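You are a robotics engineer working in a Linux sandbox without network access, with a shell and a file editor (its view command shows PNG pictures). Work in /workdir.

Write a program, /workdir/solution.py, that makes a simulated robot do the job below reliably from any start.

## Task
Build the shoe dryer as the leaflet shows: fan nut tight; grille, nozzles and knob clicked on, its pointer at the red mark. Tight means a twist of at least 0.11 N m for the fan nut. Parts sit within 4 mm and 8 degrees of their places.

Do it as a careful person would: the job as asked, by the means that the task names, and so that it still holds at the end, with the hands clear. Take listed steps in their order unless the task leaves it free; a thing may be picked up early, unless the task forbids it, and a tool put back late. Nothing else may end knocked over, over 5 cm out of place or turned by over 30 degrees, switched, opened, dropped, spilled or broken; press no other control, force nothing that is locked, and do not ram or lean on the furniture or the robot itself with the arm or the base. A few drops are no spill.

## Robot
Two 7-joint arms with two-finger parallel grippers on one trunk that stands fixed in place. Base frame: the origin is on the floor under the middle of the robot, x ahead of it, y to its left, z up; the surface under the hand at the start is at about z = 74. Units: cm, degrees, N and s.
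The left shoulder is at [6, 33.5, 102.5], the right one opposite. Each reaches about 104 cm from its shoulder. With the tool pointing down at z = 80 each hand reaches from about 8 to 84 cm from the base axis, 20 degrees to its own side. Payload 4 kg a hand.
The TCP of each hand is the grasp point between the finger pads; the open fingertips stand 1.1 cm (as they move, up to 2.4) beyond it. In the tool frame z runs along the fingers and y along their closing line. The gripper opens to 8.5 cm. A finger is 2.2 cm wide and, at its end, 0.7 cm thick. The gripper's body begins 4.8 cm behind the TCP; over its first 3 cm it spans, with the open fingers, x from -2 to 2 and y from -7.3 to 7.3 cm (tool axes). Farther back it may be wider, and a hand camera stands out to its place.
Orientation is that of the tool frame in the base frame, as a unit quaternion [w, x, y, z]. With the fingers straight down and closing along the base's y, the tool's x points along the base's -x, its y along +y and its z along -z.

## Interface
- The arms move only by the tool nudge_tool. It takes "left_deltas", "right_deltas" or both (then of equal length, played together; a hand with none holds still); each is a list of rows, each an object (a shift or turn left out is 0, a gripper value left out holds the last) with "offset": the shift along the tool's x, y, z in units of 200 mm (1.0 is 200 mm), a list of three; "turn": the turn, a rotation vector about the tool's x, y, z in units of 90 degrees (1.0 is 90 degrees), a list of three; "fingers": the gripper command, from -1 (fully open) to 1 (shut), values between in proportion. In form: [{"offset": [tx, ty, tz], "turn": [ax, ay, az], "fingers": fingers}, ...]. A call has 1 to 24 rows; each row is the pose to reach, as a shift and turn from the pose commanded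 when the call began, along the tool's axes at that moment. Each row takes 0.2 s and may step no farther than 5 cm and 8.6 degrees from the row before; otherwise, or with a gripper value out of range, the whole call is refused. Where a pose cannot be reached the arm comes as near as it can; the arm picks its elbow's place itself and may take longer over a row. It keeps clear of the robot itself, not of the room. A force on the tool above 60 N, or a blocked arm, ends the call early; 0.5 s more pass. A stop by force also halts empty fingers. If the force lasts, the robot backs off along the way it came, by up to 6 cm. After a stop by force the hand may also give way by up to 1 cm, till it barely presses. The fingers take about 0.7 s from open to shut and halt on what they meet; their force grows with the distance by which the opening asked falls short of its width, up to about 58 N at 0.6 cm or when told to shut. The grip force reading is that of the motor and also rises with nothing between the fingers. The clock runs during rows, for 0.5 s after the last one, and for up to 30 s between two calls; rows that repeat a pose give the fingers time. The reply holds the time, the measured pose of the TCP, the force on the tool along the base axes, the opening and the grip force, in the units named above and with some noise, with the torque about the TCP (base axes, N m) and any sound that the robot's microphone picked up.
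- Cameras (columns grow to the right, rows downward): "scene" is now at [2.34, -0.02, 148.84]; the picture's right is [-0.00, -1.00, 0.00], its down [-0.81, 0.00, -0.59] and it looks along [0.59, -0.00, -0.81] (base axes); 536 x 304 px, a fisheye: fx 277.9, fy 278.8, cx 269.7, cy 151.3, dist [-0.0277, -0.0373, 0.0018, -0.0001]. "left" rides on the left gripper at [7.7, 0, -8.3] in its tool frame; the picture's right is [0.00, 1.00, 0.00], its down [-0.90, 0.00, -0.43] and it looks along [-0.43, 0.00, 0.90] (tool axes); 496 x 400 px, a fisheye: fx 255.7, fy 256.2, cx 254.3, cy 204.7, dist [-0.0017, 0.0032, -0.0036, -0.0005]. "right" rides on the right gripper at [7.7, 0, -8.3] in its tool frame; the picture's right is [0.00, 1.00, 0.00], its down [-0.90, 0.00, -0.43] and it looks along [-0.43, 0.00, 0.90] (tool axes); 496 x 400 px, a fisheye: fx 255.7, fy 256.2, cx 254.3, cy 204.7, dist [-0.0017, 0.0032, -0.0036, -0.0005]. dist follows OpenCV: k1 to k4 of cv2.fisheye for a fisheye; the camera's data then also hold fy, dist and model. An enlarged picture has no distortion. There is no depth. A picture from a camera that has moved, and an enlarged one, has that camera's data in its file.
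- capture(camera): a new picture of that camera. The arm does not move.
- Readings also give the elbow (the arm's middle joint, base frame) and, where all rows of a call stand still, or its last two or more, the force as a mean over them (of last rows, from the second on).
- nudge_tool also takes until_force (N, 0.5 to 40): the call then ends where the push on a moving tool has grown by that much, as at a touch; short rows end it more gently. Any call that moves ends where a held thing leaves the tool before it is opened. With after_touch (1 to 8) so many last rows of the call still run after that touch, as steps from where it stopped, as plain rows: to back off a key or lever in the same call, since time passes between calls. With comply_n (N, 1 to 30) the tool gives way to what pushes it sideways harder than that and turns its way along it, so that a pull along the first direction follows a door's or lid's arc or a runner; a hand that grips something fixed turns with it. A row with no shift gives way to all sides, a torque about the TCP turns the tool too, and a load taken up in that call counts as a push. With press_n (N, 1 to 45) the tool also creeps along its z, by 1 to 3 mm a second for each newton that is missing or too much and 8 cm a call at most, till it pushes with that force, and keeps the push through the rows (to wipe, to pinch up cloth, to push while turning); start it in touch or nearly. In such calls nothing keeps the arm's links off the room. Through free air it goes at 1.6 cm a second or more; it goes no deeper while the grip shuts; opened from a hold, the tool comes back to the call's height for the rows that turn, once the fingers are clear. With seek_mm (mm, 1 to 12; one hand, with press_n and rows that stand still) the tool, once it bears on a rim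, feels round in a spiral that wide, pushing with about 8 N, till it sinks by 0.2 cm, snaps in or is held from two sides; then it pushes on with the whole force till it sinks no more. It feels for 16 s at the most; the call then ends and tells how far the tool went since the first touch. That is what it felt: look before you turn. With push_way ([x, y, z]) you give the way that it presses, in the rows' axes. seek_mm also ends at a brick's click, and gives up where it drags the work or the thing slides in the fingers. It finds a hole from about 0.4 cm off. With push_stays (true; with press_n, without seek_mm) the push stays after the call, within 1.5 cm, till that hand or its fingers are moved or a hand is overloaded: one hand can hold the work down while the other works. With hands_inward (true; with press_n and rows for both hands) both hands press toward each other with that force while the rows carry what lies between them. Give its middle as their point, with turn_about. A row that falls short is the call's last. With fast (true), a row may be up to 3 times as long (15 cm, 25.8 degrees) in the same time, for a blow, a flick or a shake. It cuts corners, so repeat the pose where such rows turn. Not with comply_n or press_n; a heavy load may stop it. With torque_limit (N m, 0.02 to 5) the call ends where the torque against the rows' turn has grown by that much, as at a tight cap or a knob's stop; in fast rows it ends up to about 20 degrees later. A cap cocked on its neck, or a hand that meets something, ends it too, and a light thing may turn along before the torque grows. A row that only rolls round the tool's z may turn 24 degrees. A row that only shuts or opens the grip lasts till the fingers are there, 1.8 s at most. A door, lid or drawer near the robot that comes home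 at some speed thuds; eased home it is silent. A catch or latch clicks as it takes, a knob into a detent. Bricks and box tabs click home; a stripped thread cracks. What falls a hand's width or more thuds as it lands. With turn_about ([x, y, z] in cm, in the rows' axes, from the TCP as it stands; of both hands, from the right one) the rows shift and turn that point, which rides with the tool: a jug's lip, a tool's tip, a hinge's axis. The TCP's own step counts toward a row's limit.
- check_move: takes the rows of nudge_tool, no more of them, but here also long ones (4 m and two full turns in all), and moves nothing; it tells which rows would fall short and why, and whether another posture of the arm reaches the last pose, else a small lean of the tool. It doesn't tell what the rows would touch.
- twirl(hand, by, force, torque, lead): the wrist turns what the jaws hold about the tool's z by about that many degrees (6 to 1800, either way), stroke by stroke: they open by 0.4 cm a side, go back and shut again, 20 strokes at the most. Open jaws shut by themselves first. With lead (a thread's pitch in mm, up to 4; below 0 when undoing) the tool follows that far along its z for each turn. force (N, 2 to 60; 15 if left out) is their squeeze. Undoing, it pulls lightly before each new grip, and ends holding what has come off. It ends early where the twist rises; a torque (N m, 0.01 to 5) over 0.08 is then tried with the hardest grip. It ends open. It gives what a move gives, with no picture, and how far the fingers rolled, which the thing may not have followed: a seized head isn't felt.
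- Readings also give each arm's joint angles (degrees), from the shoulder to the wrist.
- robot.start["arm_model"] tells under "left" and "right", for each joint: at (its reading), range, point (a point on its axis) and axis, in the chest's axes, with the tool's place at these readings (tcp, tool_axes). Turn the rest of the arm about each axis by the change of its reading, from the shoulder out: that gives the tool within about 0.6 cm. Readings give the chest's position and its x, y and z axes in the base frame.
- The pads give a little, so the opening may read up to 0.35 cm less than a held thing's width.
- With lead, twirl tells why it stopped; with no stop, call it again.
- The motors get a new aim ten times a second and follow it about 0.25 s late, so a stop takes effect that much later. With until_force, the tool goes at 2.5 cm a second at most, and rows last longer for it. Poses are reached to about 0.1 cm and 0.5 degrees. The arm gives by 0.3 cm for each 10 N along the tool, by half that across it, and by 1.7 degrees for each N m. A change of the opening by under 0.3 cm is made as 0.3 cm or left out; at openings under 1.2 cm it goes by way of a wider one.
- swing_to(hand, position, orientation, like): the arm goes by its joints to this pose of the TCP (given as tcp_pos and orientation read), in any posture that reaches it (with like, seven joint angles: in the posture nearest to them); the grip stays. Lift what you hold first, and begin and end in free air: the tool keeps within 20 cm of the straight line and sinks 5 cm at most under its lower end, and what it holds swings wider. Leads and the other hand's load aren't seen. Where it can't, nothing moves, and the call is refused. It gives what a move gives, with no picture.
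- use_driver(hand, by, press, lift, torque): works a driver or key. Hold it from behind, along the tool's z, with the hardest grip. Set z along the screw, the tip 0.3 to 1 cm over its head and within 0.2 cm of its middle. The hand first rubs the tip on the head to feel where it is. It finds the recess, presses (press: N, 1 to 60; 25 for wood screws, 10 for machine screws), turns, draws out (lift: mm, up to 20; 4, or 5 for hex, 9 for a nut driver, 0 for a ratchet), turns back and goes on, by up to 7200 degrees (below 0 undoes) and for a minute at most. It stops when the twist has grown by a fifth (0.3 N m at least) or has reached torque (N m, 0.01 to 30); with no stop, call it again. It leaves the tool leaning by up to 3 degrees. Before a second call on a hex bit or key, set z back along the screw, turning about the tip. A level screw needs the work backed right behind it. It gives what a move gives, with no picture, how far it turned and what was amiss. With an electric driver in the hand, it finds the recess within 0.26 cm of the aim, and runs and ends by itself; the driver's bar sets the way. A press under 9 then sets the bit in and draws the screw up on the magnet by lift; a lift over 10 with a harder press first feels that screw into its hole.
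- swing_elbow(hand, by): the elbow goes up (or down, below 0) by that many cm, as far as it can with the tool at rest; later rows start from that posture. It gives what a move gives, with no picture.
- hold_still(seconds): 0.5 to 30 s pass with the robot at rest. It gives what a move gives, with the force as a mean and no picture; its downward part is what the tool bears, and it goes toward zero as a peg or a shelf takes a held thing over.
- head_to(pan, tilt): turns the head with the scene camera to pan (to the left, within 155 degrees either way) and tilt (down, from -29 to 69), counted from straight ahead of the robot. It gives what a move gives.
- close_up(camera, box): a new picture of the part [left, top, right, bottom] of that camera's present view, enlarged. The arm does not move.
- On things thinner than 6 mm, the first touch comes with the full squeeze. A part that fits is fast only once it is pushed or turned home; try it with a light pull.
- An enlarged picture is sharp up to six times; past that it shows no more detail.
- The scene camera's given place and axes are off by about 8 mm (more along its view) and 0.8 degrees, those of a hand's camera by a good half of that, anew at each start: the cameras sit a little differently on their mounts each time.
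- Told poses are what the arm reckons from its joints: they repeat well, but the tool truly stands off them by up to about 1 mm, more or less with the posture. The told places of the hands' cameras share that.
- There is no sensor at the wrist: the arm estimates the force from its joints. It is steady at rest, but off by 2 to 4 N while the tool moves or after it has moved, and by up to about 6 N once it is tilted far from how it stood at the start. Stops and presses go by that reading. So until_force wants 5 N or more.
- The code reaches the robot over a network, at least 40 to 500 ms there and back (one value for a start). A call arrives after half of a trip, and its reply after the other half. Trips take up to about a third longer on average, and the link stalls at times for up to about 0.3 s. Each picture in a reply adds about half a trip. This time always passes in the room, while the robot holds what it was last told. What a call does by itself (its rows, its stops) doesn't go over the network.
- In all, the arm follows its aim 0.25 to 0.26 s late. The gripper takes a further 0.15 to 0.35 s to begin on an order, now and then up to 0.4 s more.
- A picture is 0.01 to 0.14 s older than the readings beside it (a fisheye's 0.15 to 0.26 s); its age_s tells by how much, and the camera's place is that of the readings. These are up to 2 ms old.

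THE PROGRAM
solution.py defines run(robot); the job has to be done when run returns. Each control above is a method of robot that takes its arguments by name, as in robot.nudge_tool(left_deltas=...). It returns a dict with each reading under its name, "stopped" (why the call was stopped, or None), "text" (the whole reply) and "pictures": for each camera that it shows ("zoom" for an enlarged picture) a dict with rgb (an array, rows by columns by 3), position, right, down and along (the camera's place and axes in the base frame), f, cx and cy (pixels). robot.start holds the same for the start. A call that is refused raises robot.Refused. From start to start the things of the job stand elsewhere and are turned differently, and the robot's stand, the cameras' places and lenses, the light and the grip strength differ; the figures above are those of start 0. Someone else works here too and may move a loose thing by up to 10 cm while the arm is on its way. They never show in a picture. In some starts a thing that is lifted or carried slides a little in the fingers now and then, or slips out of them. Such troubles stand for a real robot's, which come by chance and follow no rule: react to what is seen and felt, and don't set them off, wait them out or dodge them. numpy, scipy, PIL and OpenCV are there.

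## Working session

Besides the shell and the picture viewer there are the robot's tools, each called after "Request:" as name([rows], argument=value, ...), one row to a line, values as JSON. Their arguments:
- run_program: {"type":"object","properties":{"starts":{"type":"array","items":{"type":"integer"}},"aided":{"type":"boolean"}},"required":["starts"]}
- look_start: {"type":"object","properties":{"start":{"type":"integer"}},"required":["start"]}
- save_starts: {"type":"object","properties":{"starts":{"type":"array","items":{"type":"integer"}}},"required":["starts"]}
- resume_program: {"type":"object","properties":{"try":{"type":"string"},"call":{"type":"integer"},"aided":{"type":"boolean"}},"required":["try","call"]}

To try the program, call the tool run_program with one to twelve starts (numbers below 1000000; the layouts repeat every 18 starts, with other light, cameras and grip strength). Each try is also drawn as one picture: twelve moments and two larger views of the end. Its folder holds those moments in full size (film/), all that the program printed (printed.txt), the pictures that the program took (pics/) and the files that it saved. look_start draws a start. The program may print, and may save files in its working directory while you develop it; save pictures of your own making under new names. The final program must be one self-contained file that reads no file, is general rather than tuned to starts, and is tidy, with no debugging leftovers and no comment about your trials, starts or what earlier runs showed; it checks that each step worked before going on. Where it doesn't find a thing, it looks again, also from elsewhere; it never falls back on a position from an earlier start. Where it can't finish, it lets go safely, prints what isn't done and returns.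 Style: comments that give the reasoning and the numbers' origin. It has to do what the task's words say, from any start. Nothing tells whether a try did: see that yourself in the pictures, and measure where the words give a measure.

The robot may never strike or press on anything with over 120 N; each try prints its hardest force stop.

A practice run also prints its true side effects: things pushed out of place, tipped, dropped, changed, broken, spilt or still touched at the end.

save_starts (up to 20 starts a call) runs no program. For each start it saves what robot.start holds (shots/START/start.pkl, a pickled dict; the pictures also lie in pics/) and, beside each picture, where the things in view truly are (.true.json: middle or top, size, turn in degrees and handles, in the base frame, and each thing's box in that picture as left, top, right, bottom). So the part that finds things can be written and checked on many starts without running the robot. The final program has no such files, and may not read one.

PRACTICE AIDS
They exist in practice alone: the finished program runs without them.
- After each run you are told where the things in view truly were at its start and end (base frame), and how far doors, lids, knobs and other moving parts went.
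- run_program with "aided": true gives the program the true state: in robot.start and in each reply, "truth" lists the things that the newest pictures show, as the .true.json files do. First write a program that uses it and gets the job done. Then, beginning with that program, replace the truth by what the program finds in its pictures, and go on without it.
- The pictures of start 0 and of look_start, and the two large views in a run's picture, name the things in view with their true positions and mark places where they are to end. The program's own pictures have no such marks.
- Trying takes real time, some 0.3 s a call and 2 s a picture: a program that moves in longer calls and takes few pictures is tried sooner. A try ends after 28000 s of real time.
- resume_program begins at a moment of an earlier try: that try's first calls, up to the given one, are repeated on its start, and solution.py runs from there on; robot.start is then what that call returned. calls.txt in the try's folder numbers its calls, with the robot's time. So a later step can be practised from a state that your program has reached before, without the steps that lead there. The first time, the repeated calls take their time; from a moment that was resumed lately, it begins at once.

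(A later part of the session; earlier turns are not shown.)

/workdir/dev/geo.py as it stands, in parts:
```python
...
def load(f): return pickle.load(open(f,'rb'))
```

Request:
run_program(starts=[6])

```text
start 6: the program ran to its end; ended at 45 s after 14 calls; force stops 0; side effects: none; picture: runs/012_start6/film.png
truly, at the start (base frame, cm): fan wheel middle [57.6, -23.4, 76.3], turned -173.0 degrees; dust filter middle [44.5, -26.0, 75.9], turned -90.0 degrees; scent cartridge middle [32.0, -38.1, 77.4], turned 8.0 degrees; lint strainer middle [37.5, 19.0, 75.6], turned -90.0 degrees; long air pipe middle [57.5, 40.0, 81.9], turned -90.0 degrees; lint strainer middle [37.5, 26.0, 75.6], turned -90.0 degrees; long air pipe middle [57.5, 26.0, 81.9], turned -90.0 degrees; lint strainer middle [37.5, 33.0, 75.6], turned -90.0 degrees; short air pipe middle [57.5, 19.0, 79.4], turned -90.0 degrees; lint strainer middle [37.5, 40.0, 75.6], turned -90.0 degrees; short air pipe middle [57.5, 33.0, 79.4], turned -90.0 degrees; fan nut middle [28.1, -31.2, 75.5], turned 131.0 degrees; fan grille middle [53.3, -38.2, 76.7], turned 13.0 degrees; timer knob middle [36.2, -46.6, 75.9], turned 76.0 degrees; blue shoe nozzle middle [47.0, 19.0, 78.0], turned -90.0 degrees; blue shoe nozzle middle [47.0, 34.0, 78.0], turned -90.0 degrees
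truly, at the end (base frame, cm): fan wheel middle [57.6, -23.4, 76.3], turned -173.0 degrees; dust filter middle [44.5, -26.0, 75.9], turned -90.0 degrees; scent cartridge middle [32.0, -38.1, 77.4], turned 8.0 degrees; lint strainer middle [37.5, 19.0, 75.6], turned -90.0 degrees; long air pipe middle [57.5, 40.0, 81.9], turned -90.0 degrees; lint strainer middle [37.5, 26.0, 75.6], turned -90.0 degrees; long air pipe middle [57.5, 26.0, 81.9], turned -90.0 degrees; lint strainer middle [37.5, 33.0, 75.6], turned -90.0 degrees; short air pipe middle [57.5, 19.0, 79.4], turned -90.0 degrees; lint strainer middle [37.5, 40.0, 75.6], turned -90.0 degrees; short air pipe middle [57.5, 33.0, 79.4], turned -90.0 degrees; fan nut middle [28.1, -31.2, 75.5], turned 131.0 degrees; fan grille middle [53.3, -38.2, 76.7], turned 13.0 degrees; timer knob middle [36.2, -46.6, 75.9], turned 76.0 degrees; blue shoe nozzle middle [47.0, 19.0, 78.0], turned -90.0 degrees; blue shoe nozzle middle [47.0, 34.0, 78.0], turned -90.0 degrees
nd (1 is at the shoulder); short by 0.8 cm and 0.0 degrees)', "left joints allow a turn about the tool's z of: [350.0, 0.0]"]
m 12.4 [38. 26. 98.] t 10 [72.5, 50.3, 113.3, 114.4, -45.4, 90.9, -125.6] [ 17.   2. 129.] ["left joints allow a turn about the tool's z of: [360.0, -70.0]"]
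m 14.4 [49. 16. 98.] t 57 [60.9, 72.3, 119.5, 90.8, -69.4, 117.6, -175.4] [ 27.  -2. 115.] ['left hand out of reach, approached as far as the arm can: row 6 (row 6: joint 6, 7 at its end (1 is at the shoulder); short by 2.6 cm and 7.0 degrees)', "left joints allow a turn about the tool's z of: [360.0, 0.0]"]
m 15.3 [48. 17. 98.] t 59 [61.1, 72.2, 120.3, 93.1, -68.2, 117.1, -175.3] [ 27.  -2. 115.] ['left hand out of reach, approached as far as the arm can: row 1 (row 1: joint 6, 7 at its end (1 is at the shoulder); short by 1.7 cm and 5.0 degrees)', "left joints allow a turn about the tool's z of: [360.0, 0.0]"]
m 16.2 [48. 17. 98.] t 59 [61.0, 72.1, 120.1, 93.0, -68.1, 117.2, -175.2] [ 27.  -1. 115.] ['left hand out of reach, approached as far as the arm can: row 1 (row 1: joint 6, 7 at its end (1 is at the shoulder); short by 2.5 cm and 7.0 degrees)', "left joints allow a turn about the tool's z of: [360.0, 0.0]"]
m 17.0 [48. 18. 98.] t 59 [61.2, 72.3, 120.5, 94.0, -68.0, 116.8, -175.4] [ 27.  -2. 115.] ['left hand out of reach, approached as far as the arm can: row 1 (row 1: joint 6, 7 at its end (1 is at the shoulder); short by 1.2 cm and 7.0 degrees)', "left joints allow a turn about the tool's z of: [360.0, 0.0]"]
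m 18.6 [48. 18. 98.] t 60 [61.1, 72.3, 120.5, 94.3, -67.8, 116.8, -175.5] [ 27.  -2. 115.] ['left hand out of reach, approached as far as the arm can: row 1 (row 1: joint 6, 7 at its end (1 is at the shoulder); short by 0.5 cm and 7.0 degrees)', "left joints allow a turn about the tool's z of: [360.0, 0.0]"]
m 19.4 [47. 18. 98.] t 60 [60.6, 72.5, 121.3, 95.2, -67.6, 117.5, -175.3] [ 27.  -1. 115.] ['left hand out of reach, approached as far as the arm can: row 1 (row 1: joint 6, 7 at its end (1 is at the shoulder); short by 1.9 cm and 6.0 degrees)', "left joints allow a turn about the tool's z of: [360.0, 0.0]"]
elbow 20.4 [47. 18. 98.] t 60 [60.6, 72.5, 121.3, 95.2, -67.6, 117.5, -175.3] [ 27.  -1. 115.] ['left hand out of reach, approached as far as the arm can: row 1']
swing 36.8 [ 45.  10. 104.] t 31 [6.9, 24.5, -36.1, 81.5, 14.5, 78.8, 136.6] [ 23.  32. 141.] []
swing 44.8 [ 45.  30. 104.] t 185 [-3.5, 12.7, -9.5, 93.4, 2.0, 74.1, -6.3] [ 15.  34. 144.] []
```

```bash
cd /workdir; ls; ls dev runs; cat dev/aid_head.py; cat dev/geo.py
```

```text
dev
pics
runs
shots
solution.py
start0
tools_truth.py
dev:
aid_head.py
aid_run.py
base.py
cal0.py
corr0_left.npy
corr0_right.npy
geo.py
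mont.py
prof.py
show.sh
src
t1.py

runs:
002_start1
003_start0
004_start0
005_start0
006_start0
007_start0
008_start0
009_start0
010_start1
010_start2
010_start3
010_start4
010_start6
010_start7
011_start6
012_start6
import numpy as np, cv2, pickle
from scipy.spatial.transform import Rotation
UP=np.array([0.,0,1])
def rot(axis,deg): return Rotation.from_euler(axis,deg,degrees=True).as_matrix()
def tool_axes(yaw,tilt=0.): return rot('z',yaw)@rot('y',tilt)@np.diag([-1.,1,-1])
def tip_reach(w): return 1.1+np.sqrt(5.7**2-(w/2-0.5)**2)-4.37
class Hand:
    def __init__(s,robot,side):
        s.robot,s.side,s.sign=robot,side,1 if side=='left' else -1
        s.shoulder=np.array([6,33.5*s.sign,102.5]);s.state=robot.start
    def read(s,n): return s.state[f'{s.side}_{n}']
    @property
    def p(s): return np.array(s.read('tcp_pos'),float)
    @property
    def R(s):
        w,x,y,z=s.read('orientation');return Rotation.from_quat([x,y,z,w]).as_matrix()
    def az(s,p): return np.degrees(np.arctan2(p[1]-s.shoulder[1],p[0]-s.shoulder[0]))
    def yaw(s,p,R):
        y=np.degrees(np.arctan2(-R[0,1],R[1,1]));a=s.az(p)
        return a+s.sign*((s.sign*(y-a)+35)%360-35)
    def reach(s,p,R): return np.linalg.norm(p-30.95*R[:,2]-s.shoulder)
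    def nudge(s,rows,**k):
        s.state=s.robot.nudge_tool(**{s.side+'_deltas':rows},**k);return s.state
    def move(s,*way,step=3.5,rest=2,**k):
        p,R=s.p,s.R;path=[];p0,R0=p,R
        for q,S in way:
            q=np.array(q,float);S=R if S is None else S
            y0,y1=s.yaw(p,R),s.yaw(q,S);Q0,Q1=rot('z',-y0)@R,rot('z',-y1)@S
            rv=Rotation.from_matrix(Q1@Q0.T).as_rotvec()
            n=int(np.ceil(max(np.linalg.norm(q-p)/step,np.hypot(y1-y0,np.degrees(np.linalg.norm(rv)))/8,1e-3)))
            for t in np.arange(1,n+1)/n:
                path.append((p+t*(q-p),rot('z',y0+t*(y1-y0))@Rotation.from_rotvec(t*rv).as_matrix()@Q0))
            p,R=q,S
        path+=[path[-1]]*rest
        while path:
            part,path=path[:21],path[21:]
            r=s.nudge([{'offset':list(R0.T@(q-p0)/20),'turn':list(Rotation.from_matrix(R0.T@S).as_rotvec(degrees=True)/90)} for q,S in part],**k)
            if r['stopped']: break
            p0,R0=part[-1]
        return r
    def grip(s,w):
        return s.nudge([{'fingers':float(np.clip(1-2*w/8.5,-1,1))}]*3)
def short(r,side):
    return f"t={r['clock']} "+' '.join(f"{k[len(side)+1:]}={r[k]}" for k in r if k.startswith(side+'_') and not any(x in k for x in('joint','elbow','orient','moment')))+' | '+' / '.join(l for l in r['text'].split('\n') if not l.startswith(('left_','right_','chest','head','clock','left joints','right joints')))
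import numpy as np, cv2, pickle, glob
from scipy.spatial.transform import Rotation as Rot
from scipy.optimize import least_squares
class Cam:
    def __init__(s,pic,corr=None):
        s.pic=pic;s.rgb=pic['rgb']
        A=np.c_[pic['right'],pic['down'],pic['along']];u,_,v=np.linalg.svd(A);s.A0=u@v;s.p0=np.array(pic['position'],float)
        s.set(corr if corr is not None else np.zeros(6))
    def set(s,c):
        s.p=s.p0+s.A0@c[:3];s.A=s.A0@Rot.from_rotvec(c[3:],degrees=True).as_matrix();return s
    def proj(s,P):
        pic=s.pic;Q=(np.asarray(P,float)-s.p)@s.A;x,y,z=Q[...,0],Q[...,1],Q[...,2]
        if pic.get('model')=='fisheye':
            r=np.hypot(x,y)+1e-12;t=np.arctan2(r,z);k=pic['dist']
            td=t*(1+k[0]*t**2+k[1]*t**4+k[2]*t**6+k[3]*t**8)
            return np.stack([pic['cx']+pic['f']*td*x/r,pic['cy']+pic['fy']*td*y/r],-1)
        return np.stack([pic['cx']+pic['f']*x/z,pic['cy']+pic['f']*y/z],-1)
    def ray(s,uv):
        pic=s.pic;uv=np.asarray(uv,float)
        d=np.stack([(uv[...,0]-pic['cx'])/pic['f'],(uv[...,1]-pic['cy'])/pic['f'],np.ones(uv.shape[:-1])],-1)
        return d@s.A.T
    def hit(s,uv,z):
        d=s.ray(uv);return s.p+d*((z-s.p[2])/d[...,2])[...,None]
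    def rect(s,c,half,res,z):
        n=int(round(half/res));g=np.arange(-n,n+1)*res
        P=np.stack(np.broadcast_arrays(c[0]-g[:,None],c[1]-g[None,:],z),-1)
        uv=s.proj(P).astype(np.float32)
        return cv2.remap(s.rgb,uv[...,0],uv[...,1],cv2.INTER_LINEAR),P
def load(f): return pickle.load(open(f,'rb'))
```

```bash
cd /workdir; cat dev/aid_run.py; cat dev/cal0.py; head -c 3000 runs/012_start6/printed.txt
```

```text
K={ # height, grip dia, depth, entry, seat (bottom height relative to the plate), open
'fan wheel':(2.8,2.2,1.3,2.4,-3.6,3.4),'fan nut':(1.3,2.3,0.9,2.4,-0.8,4),'dust filter':(2.0,1.6,1.0,2.4,0.7,3.5),'fan grille':(3.7,2.2,1.3,2.4,1.0,4),
'timer knob':(2.0,3.0,1.4,1.1,0,4.8),'scent cartridge':(5.0,5.0,1.6,0,-2.5,6.8),'lint strainer':(1.5,3.2,0.7,1.5,0.85,4.8),
'short air pipe':(9,3.2,1.2,1.5,-1.1,5),'long air pipe':(14,3.2,1.2,1.5,-1.1,5),'blue shoe nozzle':(6.2,5.1,4.0,0,-1.5,6.8),'orange shoe nozzle':(6.2,5.1,4.0,0,-1.5,6.8)}
def run(robot):
    H={s:Hand(robot,s) for s in('left','right')}
    T=list(robot.start['truth'])
    blue=min((t for t in T if t['name']=='blue shoe nozzle'),key=lambda t:t['centre'][1])['centre']
    B=np.array([blue[0]+2,blue[1]-21,80.5])
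    def park(h): h.move((h.p+(h.shoulder-h.p)*[.15,.15,0]+UP*max(0,100-h.p[2]),None),([28,h.sign*48,106],tool_axes(h.sign*30)),step=4.8)
    park(H['left']);park(H['right'])
    def truth(h,name,near):
        r=robot.capture(camera=h.side);c=[t for t in r['truth'] if t['name']==name and (name!='orange shoe nozzle' or np.linalg.norm(np.array(t['centre'])-near)<12)]
        if not c: return None
        return min(c,key=lambda t:np.linalg.norm(np.array(t['centre'])-near))
    def inhand(h,name,tag):
        t=truth(h,name,h.p)
        if t: print('   ',tag,'in hand',(h.R.T@(np.array(t['centre'])-h.p)).round(2),'tilt',t['tilt'],'yaw',t['yaw'],'w',h.read('grip_width'),'t',h.state['clock'])
        return t
    def do(h,name,c,target,top=None,safe=86):
        ht,dia,depth,entry,seat,op=K[name]
        if top is not None: entry,seat=top,top-1.5
        print('==',name,c,target.round(1))
        c=np.array(c,float);yaw=h.az(c)+h.sign*90;pyaw=h.az(target)+h.sign*90;tilt=0
        if name=='lint strainer': yaw=h.az(c)+h.sign*10;pyaw=h.az(target)+h.sign*10
        if 'pipe' in name or dia==5.1: yaw=90
        if name=='scent cartridge': pyaw=180
        for tl in (10,20,28):
            if h.reach(target+UP*(entry+1+ht-depth+2.3),tool_axes(pyaw,tilt))>71.5:
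                tilt=tl
                if name!='scent cartridge': pyaw=h.az(target)+180;yaw=h.az(c)+180
        if tilt>15 and 'pipe' in name: depth=0.9
        if tilt>5 and 'strainer' in name: depth=0.5
        h.move((h.p+(h.shoulder-h.p)*[.1,.1,0]+UP*max(0,96-h.p[2]),None),([*c[:2],max(c[2]+12,95)],tool_axes(yaw,tilt)),step=4.8);h.grip(op)
        t=truth(h,name,c)
        if t:
            if np.linalg.norm(np.array(t['centre'])-c)>0.3: print('    MOVED to',t['centre'],t['tilt'],'t',h.state['clock'])
            c=np.array(t['centre'],float)
            if t['tilt']>10: print('    tilted; skip');return False
            if name=='scent cartridge': yaw=t['yaw']+90
            if name=='timer knob':
                yaw=h.az(c)+h.sign*150;d=(-(t['yaw']+90)+180)%360-180;yaw-=d/2;pyaw=yaw+d
        R=tool_axes(yaw,tilt);g=c+UP*(ht/2-depth)-R[:,2]*tip_reach(dia)
        h.move((g+UP*(depth+2),R));h.move((g+UP*(depth+1),R))
        r=h.move((g,R),step=0.5,until_force=10)
        if r['stopped']: print('    descent',short(r,h.side))
        r=h.grip(0);print('    grip',short(r,h.side))
        if h.read('grip_width')<dia-0.5:
            t=truth(h,name,c);print('    MISSED',t);h.grip(op);h.move((h.p+UP*8,None));return do(h,name,t['centre'],target,top,safe) if np.linalg.norm(np.array(t['centre'])-c)>0.3 else False
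        off=g[2]-(c[2]-ht/2)
        r=h.move((h.p+UP*2.5,None),step=1)
        if r['stopped']: print('    lift',short(r,h.side))
        inhand(h,name,'lifted')
        S=tool_axes(pyaw,tilt);z=max(safe,B[2]+entry+1.5)+off
        goal=target+UP*(ht-depth)-S[:,2]*tip_reach(dia)
        r=h.move(([*h.p[:2],z],None),([*goal[:2],z],S),(goal+UP*(entry+0.8),S))
        if r['stopped']: print('    carry',short(r,h.side))
        t=inhand(h,name,'hover')
        if h.read('grip_width')<dia-0.6 or (t and np.linalg.norm(np.array(t['centre'])-h.p)>12):
            robot.hold_still(seconds=3);print('    DROPPED',truth(h,name,h.p));h.grip(4);h.move((h.p+UP*8,None));return False
        if name=='fan nut': entry=0.1
        h.move((goal+UP*(entry+0.6),S))
        r=h.move((goal+UP*(seat-(0.6 if name!='lint strainer' else 0)),S),step=0.3,until_force=10,rest=0)
        print('    down: bottom at',round(h.p[2]-goal[2],2),short(r,h.side))
        way={} if tilt==0 else {'push_way':list(h.R.T@-UP)}
        if name=='fan nut':
            for i in range(0):
                h.state=r=robot.twirl(hand=h.side,by=1800,force=30,torque=0.15,lead=1.25);print('    twirl: bottom at',round(h.p[2]-goal[2],2),short(r,h.side));inhand(h,name,'tw')
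                if 'twist' in r['text'] or 'tight' in r['text']: break
        elif name!='lint strainer':
            if name=='timer knob' or top:
                for i in range(7):
                    r=h.nudge([{'offset':list(h.R.T@-UP*0.3/20)}]*2);print('    press: bottom at',round(h.p[2]-goal[2],2),short(r,h.side))
                    if 'snap' in r['text'] or h.read('contact_force')[2]>46: break
                h.nudge([{'offset':list(h.R.T@UP*0.3*i/20)}]*2)
                inhand(h,name,'pressed')
        h.grip(dia+0.9);h.move((h.p+UP*7,None))
        t=truth(h,name,target)
        if t: print('    END',(np.array(t['centre'])-target-UP*ht/2).round(2),'tilt',t['tilt'],'yaw',t['yaw'])
        return True
    def of(n): return sorted([t['centre'] for t in T if t['name']==n],key=lambda c:c[1])
    r=robot.head_to(pan=0,tilt=52);T=robot.capture(camera='scene')['truth']
    h=H['right']
    for n,o in (('fan wheel',0),('fan nut',0),('dust filter',0),('fan grille',0),('timer knob',-9.8),('scent cartridge',9.6)):
        do(h,n,of(n)[0],B+[o,0,0],safe=84.5 if o==0 else 88)
    park(h);h=H['left']
    S=[B+[a*8.4,b*10.8,0] for a,b in((1,-1),(1,1),(-1,-1),(-1,1))]
    for c,s in zip(of('lint strainer'),S): do(h,'lint strainer',c,s,safe=88)
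    for c,s in zip(of('long air pipe'),S[:2]): do(h,'long air pipe',c,s,safe=90)
    for c,s in zip(of('short air pipe'),S[2:]): do(h,'short air pipe',c,s,safe=90)
    for c,s in zip(of('blue shoe nozzle'),S[:2]): do(h,'blue shoe nozzle',c,s,top=12.9,safe=95)
    for c,s in zip(of('blue shoe nozzle'),S[2:]): do(h,'orange shoe nozzle',np.array(c)+[0,7.5,0],s,top=7.9,safe=92)
    park(h)
from geo import *
def blobs(cam,c,z):
    im,P=cam.rect(c,6.5,0.025,z)
    g=cv2.GaussianBlur(im[...,1].astype(np.float32),(0,0),0.8)
    bg=cv2.morphologyEx(g,cv2.MORPH_CLOSE,cv2.getStructuringElement(cv2.MORPH_ELLIPSE,(31,31)))
    d=1-g/(bg+1)
    n,lab,st,cen=cv2.connectedComponentsWithStats((d>0.33).astype(np.uint8))
    out=[]
    for i in range(1,n):
        a=st[i,4]*0.025**2
        if 0.08<a<0.7:
            m=lab==i
            out.append((P[m].mean(0),a,(im[m][:,0].astype(float)/ (im[m][:,1]+1.)).mean()))
    return out
for side in ('right','left'):
    cams=[Cam(load(f)) for f in sorted(glob.glob(f'../runs/006_start0/cal_{side}_*.pkl'))]
    obs=[];ref=None
    for k,c in enumerate(cams):
        B=blobs(c,[47.5,-7.3],80)
        red=max(B,key=lambda b:b[2])[0]
        if ref is None:
            ref=[b[0]-red for b in B if -7<b[0][0]-red[0]<1 and abs(b[0][1]-red[1])<4 and np.hypot(*(b[0]-red)[:2]-[-2.1,0])>1.3]
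            print(np.round(ref,2),[round(b[1],2) for b in B]); red0=red
        for j,q in enumerate(ref):
            d=[np.linalg.norm(b[0]-red-q) for b in B];i=np.argmin(d)
            if d[i]<0.3: obs.append((k,j,c.proj(B[i][0])))
    def res(x):
        P=x[6:].reshape(-1,3)
        for c in cams:c.set(x[:6])
        return np.concatenate([(cams[k].hit(uv,P[j,2])-P[j])[:2] for k,j,uv in obs])
    x0=np.r_[np.zeros(6),(np.array(ref)+red0).ravel()]
    r=least_squares(res,x0,loss='soft_l1',f_scale=0.05)
    print(side,len(obs),'corr',r.x[:6].round(3));print(r.x[6:].reshape(-1,3).round(3))
    e=res(r.x).reshape(-1,2);ks=np.array([o[0] for o in obs])
    for k in range(len(cams)): print(k,(ks==k).sum(),e[ks==k].mean(0).round(3),e[ks==k].std(0).round(3))
    np.save(f'corr0_{side}.npy',r.x[:6])
start 0.0 [ 50.  34. 109.] t 0 [39.1, 26.3, 65.5, 78.8, -23.8, 89.7, -156.0] [ 21.  22. 140.] []
park 3.5 [ 28.  48. 106.] t -3 [75.7, 14.5, 128.6, 110.4, -11.4, 78.8, -154.0] [ 10.  23. 143.] ["left joints allow a turn about the tool's z of: [340.0, -80.0]"]
m 5.9 [37. 19. 98.] t 10 [86.9, 29.8, 91.8, 111.0, -31.6, 72.8, -149.8] [  8.  12. 139.] ["left joints allow a turn about the tool's z of: [360.0, -60.0]"]
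m 9.3 [ 56. -11.  98.] t 10 [53.6, 67.6, 92.8, 24.5, -82.7, 111.4, -175.6] [ 30.   2. 118.] ['left hand out of reach, approached as far as the arm can: row 8 (row 8: joint 7 at its end (1 is at the shoulder); short by 0.8 cm and 0.0 degrees)', "left joints allow a turn about the tool's z of: [350.0, 0.0]"]
m 12.4 [38. 26. 98.] t 10 [72.5, 50.3, 113.3, 114.4, -45.4, 90.9, -125.6] [ 17.   2. 129.] ["left joints allow a turn about the tool's z of: [360.0, -70.0]"]
m 14.4 [49. 16. 98.] t 57 [60.9, 72.3, 119.5, 90.8, -69.4, 117.6, -175.4] [ 27.  -2. 115.] ['left hand out of reach, approached as far as the arm can: row 6 (row 6: joint 6, 7 at its end (1 is at the shoulder); short by 2.6 cm and 7.0 degrees)', "left joints allow a turn about the tool's z of: [360.0, 0.0]"]
m 15.3 [48. 17. 98.] t 59 [61.1, 72.2, 120.3, 93.1, -68.2, 117.1, -175.3] [ 27.  -2. 115.] ['left hand out of reach, approached as far as the arm can: row 1 (row 1: joint 6, 7 at its end (1 is at the shoulder); short by 1.7 cm and 5.0 degrees)', "left joints allow a turn about the tool's z of: [360.0, 0.0]"]
m 16.2 [48. 17. 98.] t 59 [61.0, 72.1, 120.1, 93.0, -68.1, 117.2, -175.2] [ 27.  -1. 115.] ['left hand out of reach, approached as far as the arm can: row 1 (row 1: joint 6, 7 at its end (1 is at the shoulder); short by 2.5 cm and 7.0 degrees)', "left joints allow a turn about the tool's z of: [360.0, 0.0]"]
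m 17.0 [48. 18. 98.] t 59 [61.2, 72.3, 120.5, 94.0, -68.0, 116.8, -175.4] [ 27.  -2. 115.] ['left hand out of reach, approached as far as the arm can: row 1 (row 1: joint 6, 7 at its end (1 is at the shoulder); short by 1.2 cm and 7.0 degrees)', "left joints allow a turn about the tool's z of: [360.0, 0.0]"]
m 18.6 [48. 18. 98.] t 60 [61.1, 72.3, 120.5, 94.3, -67.8, 116.8, -175.5] [ 27.  -2. 115.] ['left hand out of reach, approached as far as the arm can: row 1 (row 1: joint 6, 7 at its end (1 is at the shoulder); short by 0.5 cm and 7.0 degrees)', "left joints allow a turn about the tool's z of: [360.0, 0.0]"]
m 19.4 [47. 18. 98.] t 60 [60.6, 72.5, 121.3, 95.2, -67.6, 117.5, -175.3] [ 27.  -1. 115.] ['left hand out of reach, approached as far as the arm can: row 1 (row 1: joint 6, 7 at its end (1 is at the shoulder); short by 1.9 cm and 6.0 degrees)', "left joints allow a turn about the tool's z of: [360.0, 0.0]"]
elbow 20.4 [47. 18. 98.] t 60 [60.6, 72.5, 121.3, 95.2, -67.6, 117.5, -175.3] [ 27.  -1. 115.] ['left hand out of reach, approached as far as the arm can: row 1']
swing 36.8 [ 45.  10. 104.] t 31 [6.9, 24.5, -36.1, 81.5, 14.5, 78.8, 136.6] [ 23.  32. 141.] [
```

View /workdir/start0/pics/000_scene.png

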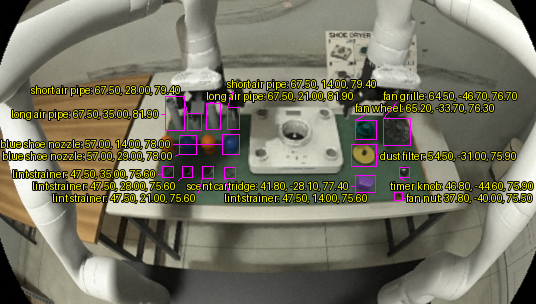

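```bash
cd /workdir; tail -c +3000 runs/012_start6/printed.txt | cut -c1-260; ls runs/005_start0 runs/006_start0 runs/007_start0 | head -150; python3 - <<'E'
import pickle,numpy as np
for s in range(18):
    d=pickle.load(open(f'shots/{s}/start.pkl','rb'))
    print(s,d['left_tcp_pos'],d['left_joint angles'],d['right_tcp_pos'],d['right_joint angles'],d['chest position'],d['head pan, tilt'])
print(d['arm_model'])
E
```

```text
[]
swing 44.8 [ 45.  30. 104.] t 185 [-3.5, 12.7, -9.5, 93.4, 2.0, 74.1, -6.3] [ 15.  34. 144.] []
runs/005_start0:
calls.txt
cart_a.pkl
cart_a.png
cart_b.pkl
cart_b.png
fan_a.pkl
fan_a.png
fan_b.pkl
fan_b.png
film
film.png
filter_a.pkl
filter_a.png
filter_b.pkl
filter_b.png
grille_a.pkl
grille_a.png
grille_b.pkl
grille_b.png
knob_a.pkl
knob_a.png
knob_b.pkl
knob_b.png
long_a.pkl
long_a.png
long_b.pkl
long_b.png
nozzle_a.pkl
nozzle_a.png
nozzle_b.pkl
nozzle_b.png
nut_a.pkl
nut_a.png
nut_b.pkl
nut_b.png
pics
pipe_a.pkl
pipe_a.png
pipe_b.pkl
pipe_b.png
printed.txt
shaft_a.pkl
shaft_a.png
shaft_b.pkl
shaft_b.png
slot_a.pkl
slot_a.png
slot_b.pkl
slot_b.png
sockL_a.pkl
sockL_a.png
sockL_b.pkl
sockL_b.png
sockR_a.pkl
sockR_a.png
sockR_b.pkl
sockR_b.png
solution.py
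spindle_a.pkl
spindle_a.png
spindle_b.pkl
spindle_b.png
strainer_a.pkl
strainer_a.png
strainer_b.pkl
strainer_b.png

runs/006_start0:
cal_left_00.pkl
cal_left_00.png
cal_left_01.pkl
cal_left_01.png
cal_left_02.pkl
cal_left_02.png
cal_left_03.pkl
cal_left_03.png
cal_left_04.pkl
cal_left_04.png
cal_left_05.pkl
cal_left_05.png
cal_left_06.pkl
cal_left_06.png
cal_left_07.pkl
cal_left_07.png
cal_left_08.pkl
cal_left_08.png
cal_left_09.pkl
cal_left_09.png
cal_left_10.pkl
cal_left_10.png
cal_right_00.pkl
cal_right_00.png
cal_right_01.pkl
cal_right_01.png
cal_right_02.pkl
cal_right_02.png
cal_right_03.pkl
cal_right_03.png
cal_right_04.pkl
cal_right_04.png
cal_right_05.pkl
cal_right_05.png
cal_right_06.pkl
cal_right_06.png
cal_right_07.pkl
cal_right_07.png
cal_right_08.pkl
cal_right_08.png
cal_right_09.pkl
cal_right_09.png
cal_right_10.pkl
cal_right_10.png
calls.txt
film
film.png
pics
printed.txt
solution.py

runs/007_start0:
calls.txt
cart_0.pkl
cart_0.png
cart_1.pkl
cart_1.png
cart_2.pkl
cart_2.png
fan_0.pkl
fan_0.png
fan_1.pkl
fan_1.png
fan_2.pkl
fan_2.png
film
film.png
filter_0.pkl
filter_0.png
filter_1.pkl
filter_1.png
filter_2.pkl
filter_2.png
grille_0.pkl
grille_0.png
grille_1.pkl
grille_1.png
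grille_2.pkl
grille_2.png
knob_0.pkl
knob_0.png
0 [43.94, 13.58, 105.28] [-0.7, 20.7, -39.7, 84.8, 13.3, 79.1, 140.4] [41.33, -20.15, 108.44] [-27.2, 18.1, -63.5, 88.2, 16.2, 83.7, 143.0] [0.03, 0.01, 102.47] [-0.1, 53.9]
1 [51.36, 28.41, 104.67] [-34.1, 39.8, -77.1, 79.4, 38.7, 90.0, 140.6] [44.06, -13.02, 107.91] [4.8, 19.4, -32.9, 80.1, 10.4, 83.5, 142.7] [0.02, -0.0, 102.48] [-20.8, 68.8]
2 [44.63, 31.08, 108.74] [58.3, 20.6, 78.9, 89.3, -20.4, 86.6, -158.9] [53.69, -8.64, 101.51] [10.9, 35.9, -31.2, 66.9, 17.9, 81.7, 140.3] [-0.01, -0.01, 102.46] [11.6, 59.7]
3 [45.51, 29.56, 109.31] [-28.0, 16.1, -44.3, 83.7, 11.4, 84.7, 163.8] [37.42, -3.28, 101.31] [37.3, 19.1, -8.2, 89.7, 2.8, 71.5, 134.1] [0.02, -0.0, 102.49] [-13.1, 36.3]
4 [46.21, 28.62, 105.1] [-38.4, 26.7, -67.8, 88.4, 24.9, 81.7, 149.0] [51.76, -16.41, 102.3] [-4.6, 31.2, -41.8, 76.8, 20.5, 79.6, 143.4] [-0.02, -0.01, 102.49] [-5.9, 37.8]
5 [50.87, 35.43, 108.04] [36.2, 27.0, 64.5, 78.6, -24.2, 89.1, -153.9] [45.19, -8.31, 108.31] [17.8, 22.6, -22.4, 73.1, 8.5, 85.9, 140.8] [0.0, -0.01, 102.48] [-3.6, 45.8]
6 [50.39, 33.87, 108.55] [39.1, 26.3, 65.5, 78.8, -23.8, 89.7, -156.0] [42.98, -16.25, 107.4] [-8.1, 18.2, -44.6, 85.1, 12.7, 82.0, 143.1] [0.01, -0.0, 102.46] [4.9, 53.3]
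7 [44.67, 10.98, 110.36] [11.7, 20.3, -27.2, 73.2, 9.2, 88.5, 142.3] [50.19, -20.79, 102.46] [-18.1, 31.5, -55.7, 82.2, 26.0, 79.9, 141.8] [-0.02, 0.01, 102.49] [-24.9, 54.7]
8 [42.09, 18.41, 108.1] [-18.7, 18.1, -55.5, 86.7, 15.0, 83.1, 142.7] [42.05, -18.76, 108.19] [-18.8, 17.4, -54.5, 86.8, 14.3, 83.1, 143.9] [0.0, 0.0, 102.48] [6.2, 39.6]
9 [50.36, 20.46, 104.89] [-5.3, 24.6, -32.7, 78.7, 13.1, 80.4, 152.8] [40.77, -21.22, 108.64] [-35.5, 22.5, -77.3, 89.2, 21.9, 86.0, 137.5] [0.02, 0.01, 102.48] [-16.7, 58.1]
10 [41.24, 20.3, 109.73] [-3.8, 10.3, -28.6, 86.9, 5.0, 84.0, 155.0] [50.65, -19.75, 101.36] [-14.3, 31.3, -50.9, 82.3, 24.4, 77.8, 142.4] [0.02, -0.01, 102.46] [-12.5, 68.8]
11 [49.46, 22.55, 104.32] [-4.1, 21.7, -25.8, 82.4, 9.5, 78.0, 158.0] [42.57, -17.32, 109.1] [-10.6, 16.7, -45.8, 83.7, 12.0, 84.5, 144.9] [-0.01, -0.01, 102.46] [3.0, 53.9]
12 [41.68, 19.52, 108.76] [-30.4, 24.8, -76.4, 86.8, 24.1, 87.1, 134.1] [44.28, -12.41, 110.93] [9.7, 18.8, -27.3, 74.3, 8.5, 88.8, 144.1] [-0.0, 0.0, 102.47] [6.7, 55.3]
13 [45.4, 29.9, 103.84] [-43.2, 28.5, -73.1, 91.8, 27.7, 80.4, 147.3] [44.81, -10.33, 110.14] [14.4, 20.5, -24.0, 73.0, 8.1, 88.1, 142.8] [-0.0, 0.0, 102.46] [1.3, 59.9]
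14 [41.17, 20.47, 111.61] [-1.0, 9.4, -24.7, 84.2, 3.9, 87.1, 156.4] [44.5, -11.63, 103.61] [4.1, 22.9, -36.8, 84.5, 13.8, 77.2, 138.3] [-0.01, -0.0, 102.48] [10.8, 42.7]
15 [49.08, 23.32, 102.12] [-13.8, 24.2, -39.2, 86.2, 15.5, 75.1, 153.1] [45.09, -9.02, 111.68] [18.3, 21.6, -20.9, 68.2, 7.5, 91.6, 142.2] [0.01, 0.0, 102.48] [6.1, 43.8]
16 [52.57, 13.89, 102.41] [1.9, 32.1, -36.0, 73.1, 18.5, 80.5, 143.3] [42.62, -17.26, 107.46] [-14.4, 18.7, -51.9, 86.2, 14.8, 82.2, 142.0] [-0.03, -0.01, 102.47] [-26.4, 68.8]
17 [45.81, 29.16, 106.46] [-41.5, 28.0, -73.5, 87.1, 26.9, 84.9, 147.5] [44.05, -13.18, 107.85] [2.9, 19.7, -35.4, 80.4, 11.3, 83.5, 142.0] [-0.0, 0.01, 102.47] [5.5, 56.1]
{'left': {'at': [-41.48, 28.04, -73.45, 87.11, 26.87, 84.91, 147.55], 'range': [[-175.0, 175.0], [-126.0, 126.0], [-175.0, 175.0], [2.0, 145.0], [-175.0, 175.0], [-117.0, 117.0], [-175.0, 175.0]], 'point': [[6.0, 33.0, -12.84], [5.64, 33.4, 0.0], [12.63, 40.43, 18.57], [19.76, 46.49, 37.42], [36.98, 34.84, 35.85], [45.87, 29.15, 34.91], [45.85, 29.13, 18.16]], 'axis': [[0.0, 0.0, -1.0], [-0.6623, 0.7492, 0.0], [0.3522, 0.3113, 0.8826], [0.4453, 0.7737, -0.4506], [0.8399, -0.5353, -0.0892], [0.5374, 0.8433, -0.0005], [-0.0007, -0.0002, -1.0]], 'slides': [False, False, False, False, False, False, False], 'tcp': [45.84, 29.13, 3.96], 'tool_axes': [[-1.0, 0.001, 0.0007], [0.001, 1.0, -0.0002], [-0.0007, -0.0002, -1.0]]}, 'right': {'at': [2.89, 19.68, -35.41, 80.36, 11.3, 83.54, 142.01], 'range': [[-175.0, 175.0], [-126.0, 126.0], [-175.0, 175.0], [2.0, 145.0], [-175.0, 175.0], [-117.0, 117.0], [-175.0, 175.0]], 'point': [[6.0, -33.0, -12.84], [6.03, -33.54, 0.0], [13.13, -33.82, 19.81], [19.83, -32.96, 39.74], [35.78, -19.71, 37.52], [44.07, -13.22, 36.32], [44.05, -13.2, 19.58]], 'axis': [[0.0,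 0.0, 1.0], [-0.0504, 0.9987, 0.0], [-0.3363, -0.017, -0.9416], [-0.586, 0.7864, 0.1951], [-0.7831, -0.6115, 0.1128], [-0.6154, 0.7882, 0.0004], [0.0004, -0.0002, 1.0]], 'slides': [False, False, False, False, False, False, False], 'tcp': [44.05, -13.2, 5.37], 'tool_axes': [[-1.0, 0.0002, 0.0004], [0.0002, 1.0, 0.0002], [-0.0004, 0.0002, -1.0]]}}
```

```bash
cd /workdir; df -h . | tail -1; du -sh runs/*; ls runs/010_start1/pics | head; ls runs/007_start0/pics | head -5; cat runs/007_start0/pics/$(ls runs/007_start0/pics | grep json | sed -n 5p); echo; cat dev/mont.py; grep -n -B3 -A1 "DROPPED" runs/010_start*/printed.txt | cut -c1-330; cat shots/13/pics/000_scene.true.json | head -c 1200
```

```text
/dev/vda        252G  1.8G   80G   3% /
888K	runs/002_start1
5.8M	runs/003_start0
7.5M	runs/004_start0
43M	runs/005_start0
32M	runs/006_start0
70M	runs/007_start0
12M	runs/008_start0
36M	runs/009_start0
27M	runs/010_start1
20M	runs/010_start2
22M	runs/010_start3
23M	runs/010_start4
19M	runs/010_start6
28M	runs/010_start7
3.9M	runs/011_start6
4.6M	runs/012_start6
000_left.json
000_left.png
000_right.json
000_right.png
000_scene.json
000_scene.png
005_scene.json
005_scene.png
009_right.json
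009_right.png
000_left.json
000_left.png
000_right.json
000_right.png
000_scene.json
{"position": [55.01, -29.94, 95.76], "right": [0.8669, 0.4986, -0.0034], "down": [0.3519, -0.6071, 0.7125], "along": [0.3532, -0.6188, -0.7017], "f": 917.3, "cx": 249.0, "cy": 250.6, "age_s": 0.167}
import sys
from PIL import Image
def mont(out,files,cols,rot=0,scale=1):
    ims=[Image.open(f).convert('RGB').rotate(rot,expand=True) for f in files]
    w=max(i.width for i in ims);h=max(i.height for i in ims)
    rows=(len(ims)+cols-1)//cols
    M=Image.new('RGB',(w*cols,h*rows))
    for k,i in enumerate(ims): M.paste(i,(k%cols*w,k//cols*h))
    if scale!=1: M=M.resize((int(M.width*scale),int(M.height*scale)),Image.LANCZOS)
    M.save(out)
if __name__=='__main__':
    mont(sys.argv[1],sys.argv[5:],int(sys.argv[2]),int(sys.argv[3]),float(sys.argv[4]))
runs/010_start1/printed.txt-15-    lifted in hand [-0.05 -0.01  2.49] tilt 0 yaw -90.0 w 1.57 t 87.7
runs/010_start1/printed.txt-16-    carry t=90.5 tcp_pos=[46.39, -15.53, 87.87] contact_force=[-0.1, 0.4, 1.1] grip_width=0.0 grasp_force=42.8 | heard: thud / stopped in row 7 (right hand): the held thing left the tool; the commanded pose is now the measured one
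runs/010_start1/printed.txt-17-    hover in hand [-4.88 -3.02 11.98] tilt 0 yaw -88.0 w 0.0 t 90.5
runs/010_start1/printed.txt:18:    DROPPED {'name': 'dust filter', 'centre': [45.4, -21.2, 75.9], 'size': [8.6, 8.6, 2.0], 'yaw': -88.0, 'tilt': 0, 'foot_top_z': [74.9, 76.9]}
runs/010_start1/printed.txt-19-== fan grille [55.5, -39.5, 76.7] [49.  -2.  80.5]
--
runs/010_start3/printed.txt-60-    lifted in hand [-0.98 -0.02  8.11] tilt 0 yaw -90.0 w 3.19 t 253.8
runs/010_start3/printed.txt-61-    carry t=255.4 tcp_pos=[67.03, 33.52, 105.12] contact_force=[0.9, 0.2, -1.7] grip_width=0.0 grasp_force=37.7 | heard: thud / stopped in row 5 (left hand): the held thing left the tool; the commanded pose is now the measured one
runs/010_start3/printed.txt-62-    hover in hand [-3.1  -2.49 22.94] tilt 3 yaw -123.0 w 0.0 t 255.4
runs/010_start3/printed.txt:63:    DROPPED {'name': 'long air pipe', 'centre': [67.5, 36.0, 81.9], 'size': [4.0, 4.0, 14.0], 'yaw': -124.0, 'tilt': 0, 'foot_top_z': [74.9, 88.9]}
runs/010_start3/printed.txt-64-== long air pipe [67.5, 50.0, 81.9] [67.4 18.8 80.5]
--
runs/010_start7/printed.txt-64-    lifted in hand [0.05 0.05 2.4 ] tilt 0 yaw -90.0 w 3.2 t 286.4
runs/010_start7/printed.txt-65-    carry t=288.9 tcp_pos=[43.82, 17.67, 91.16] contact_force=[0.3, 2.2, -0.5] grip_width=0.0 grasp_force=37.0 | heard: thud / stopped in row 8 (left hand): the held thing left the tool; the commanded pose is now the measured one
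runs/010_start7/printed.txt-66-    hover in hand [ 1.33  5.22 15.58] tilt 0 yaw -141.0 w 0.0 t 288.9
runs/010_start7/printed.txt:67:    DROPPED {'name': 'lint strainer', 'centre': [43.4, 23.1, 75.6], 'size': [3.2, 3.2, 1.5], 'yaw': -141.0, 'tilt': 0, 'foot_top_z': [74.9, 76.4]}
runs/010_start7/printed.txt-68-== long air pipe [62.5, 16.0, 81.9] [ 62.4 -22.8  80.5]
{"time_s": 0.0, "things": [{"name": "fan wheel", "centre": [57.0, -19.4, 76.3], "size": [7.6, 7.6, 2.8], "yaw": 95.0, "tilt": 0, "foot_top_z": [74.9, 77.7], "box": [322, 99, 346, 123]}, {"name": "dust filter", "centre": [28.0, -27.6, 75.9], "size": [8.6, 8.6, 2.0], "yaw": -114.0, "tilt": 0, "foot_top_z": [74.9, 76.9], "box": [356, 181, 386, 211]}, {"name": "scent cartridge", "centre": [31.1, -16.0, 77.4], "size": [5.0, 2.2, 5.0], "yaw": -27.0, "tilt": 0, "foot_top_z": [74.9, 79.9], "box": [325, 172, 341, 195]}, {"name": "lint strainer", "centre": [37.5, 24.0, 75.6], "size": [3.2, 3.2, 1.5], "yaw": -90.0, "tilt": 0, "foot_top_z": [74.9, 76.4], "box": [187, 158, 197, 171]}, {"name": "long air pipe", "centre": [53.6, 46.4, 81.9], "size": [4.0, 4.0, 14.0], "yaw": 81.0, "tilt": 0, "foot_top_z": [74.9, 88.9], "box": [117, 90, 145, 126]}, {"name": "lint strainer", "centre": [37.5, 31.0, 75.6], "size": [3.2, 3.2, 1.5], "yaw": -90.0, "tilt": 0, "foot_top_z": [74.9, 76.4], "box": [165, 158, 176, 169]}, {"name": "long air pipe", "centre": [57.5, 31.0, 81.9], "size": [4.0, 4.0, 14.0], "yaw": -90.0, "tilt": 0, "foot_top_z": [74.9, 88.9], "box": [164, 78, 188, 116]}, {"name": "lint strainer", "c
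```

```bash
cd /workdir; python3 dev/mont.py /tmp/m.png 3 0 1 $(for s in 1 2 3 5 8 9 11 13 15; do echo shots/$s/pics/000_scene.png; done)
```

```text
(no output)
```

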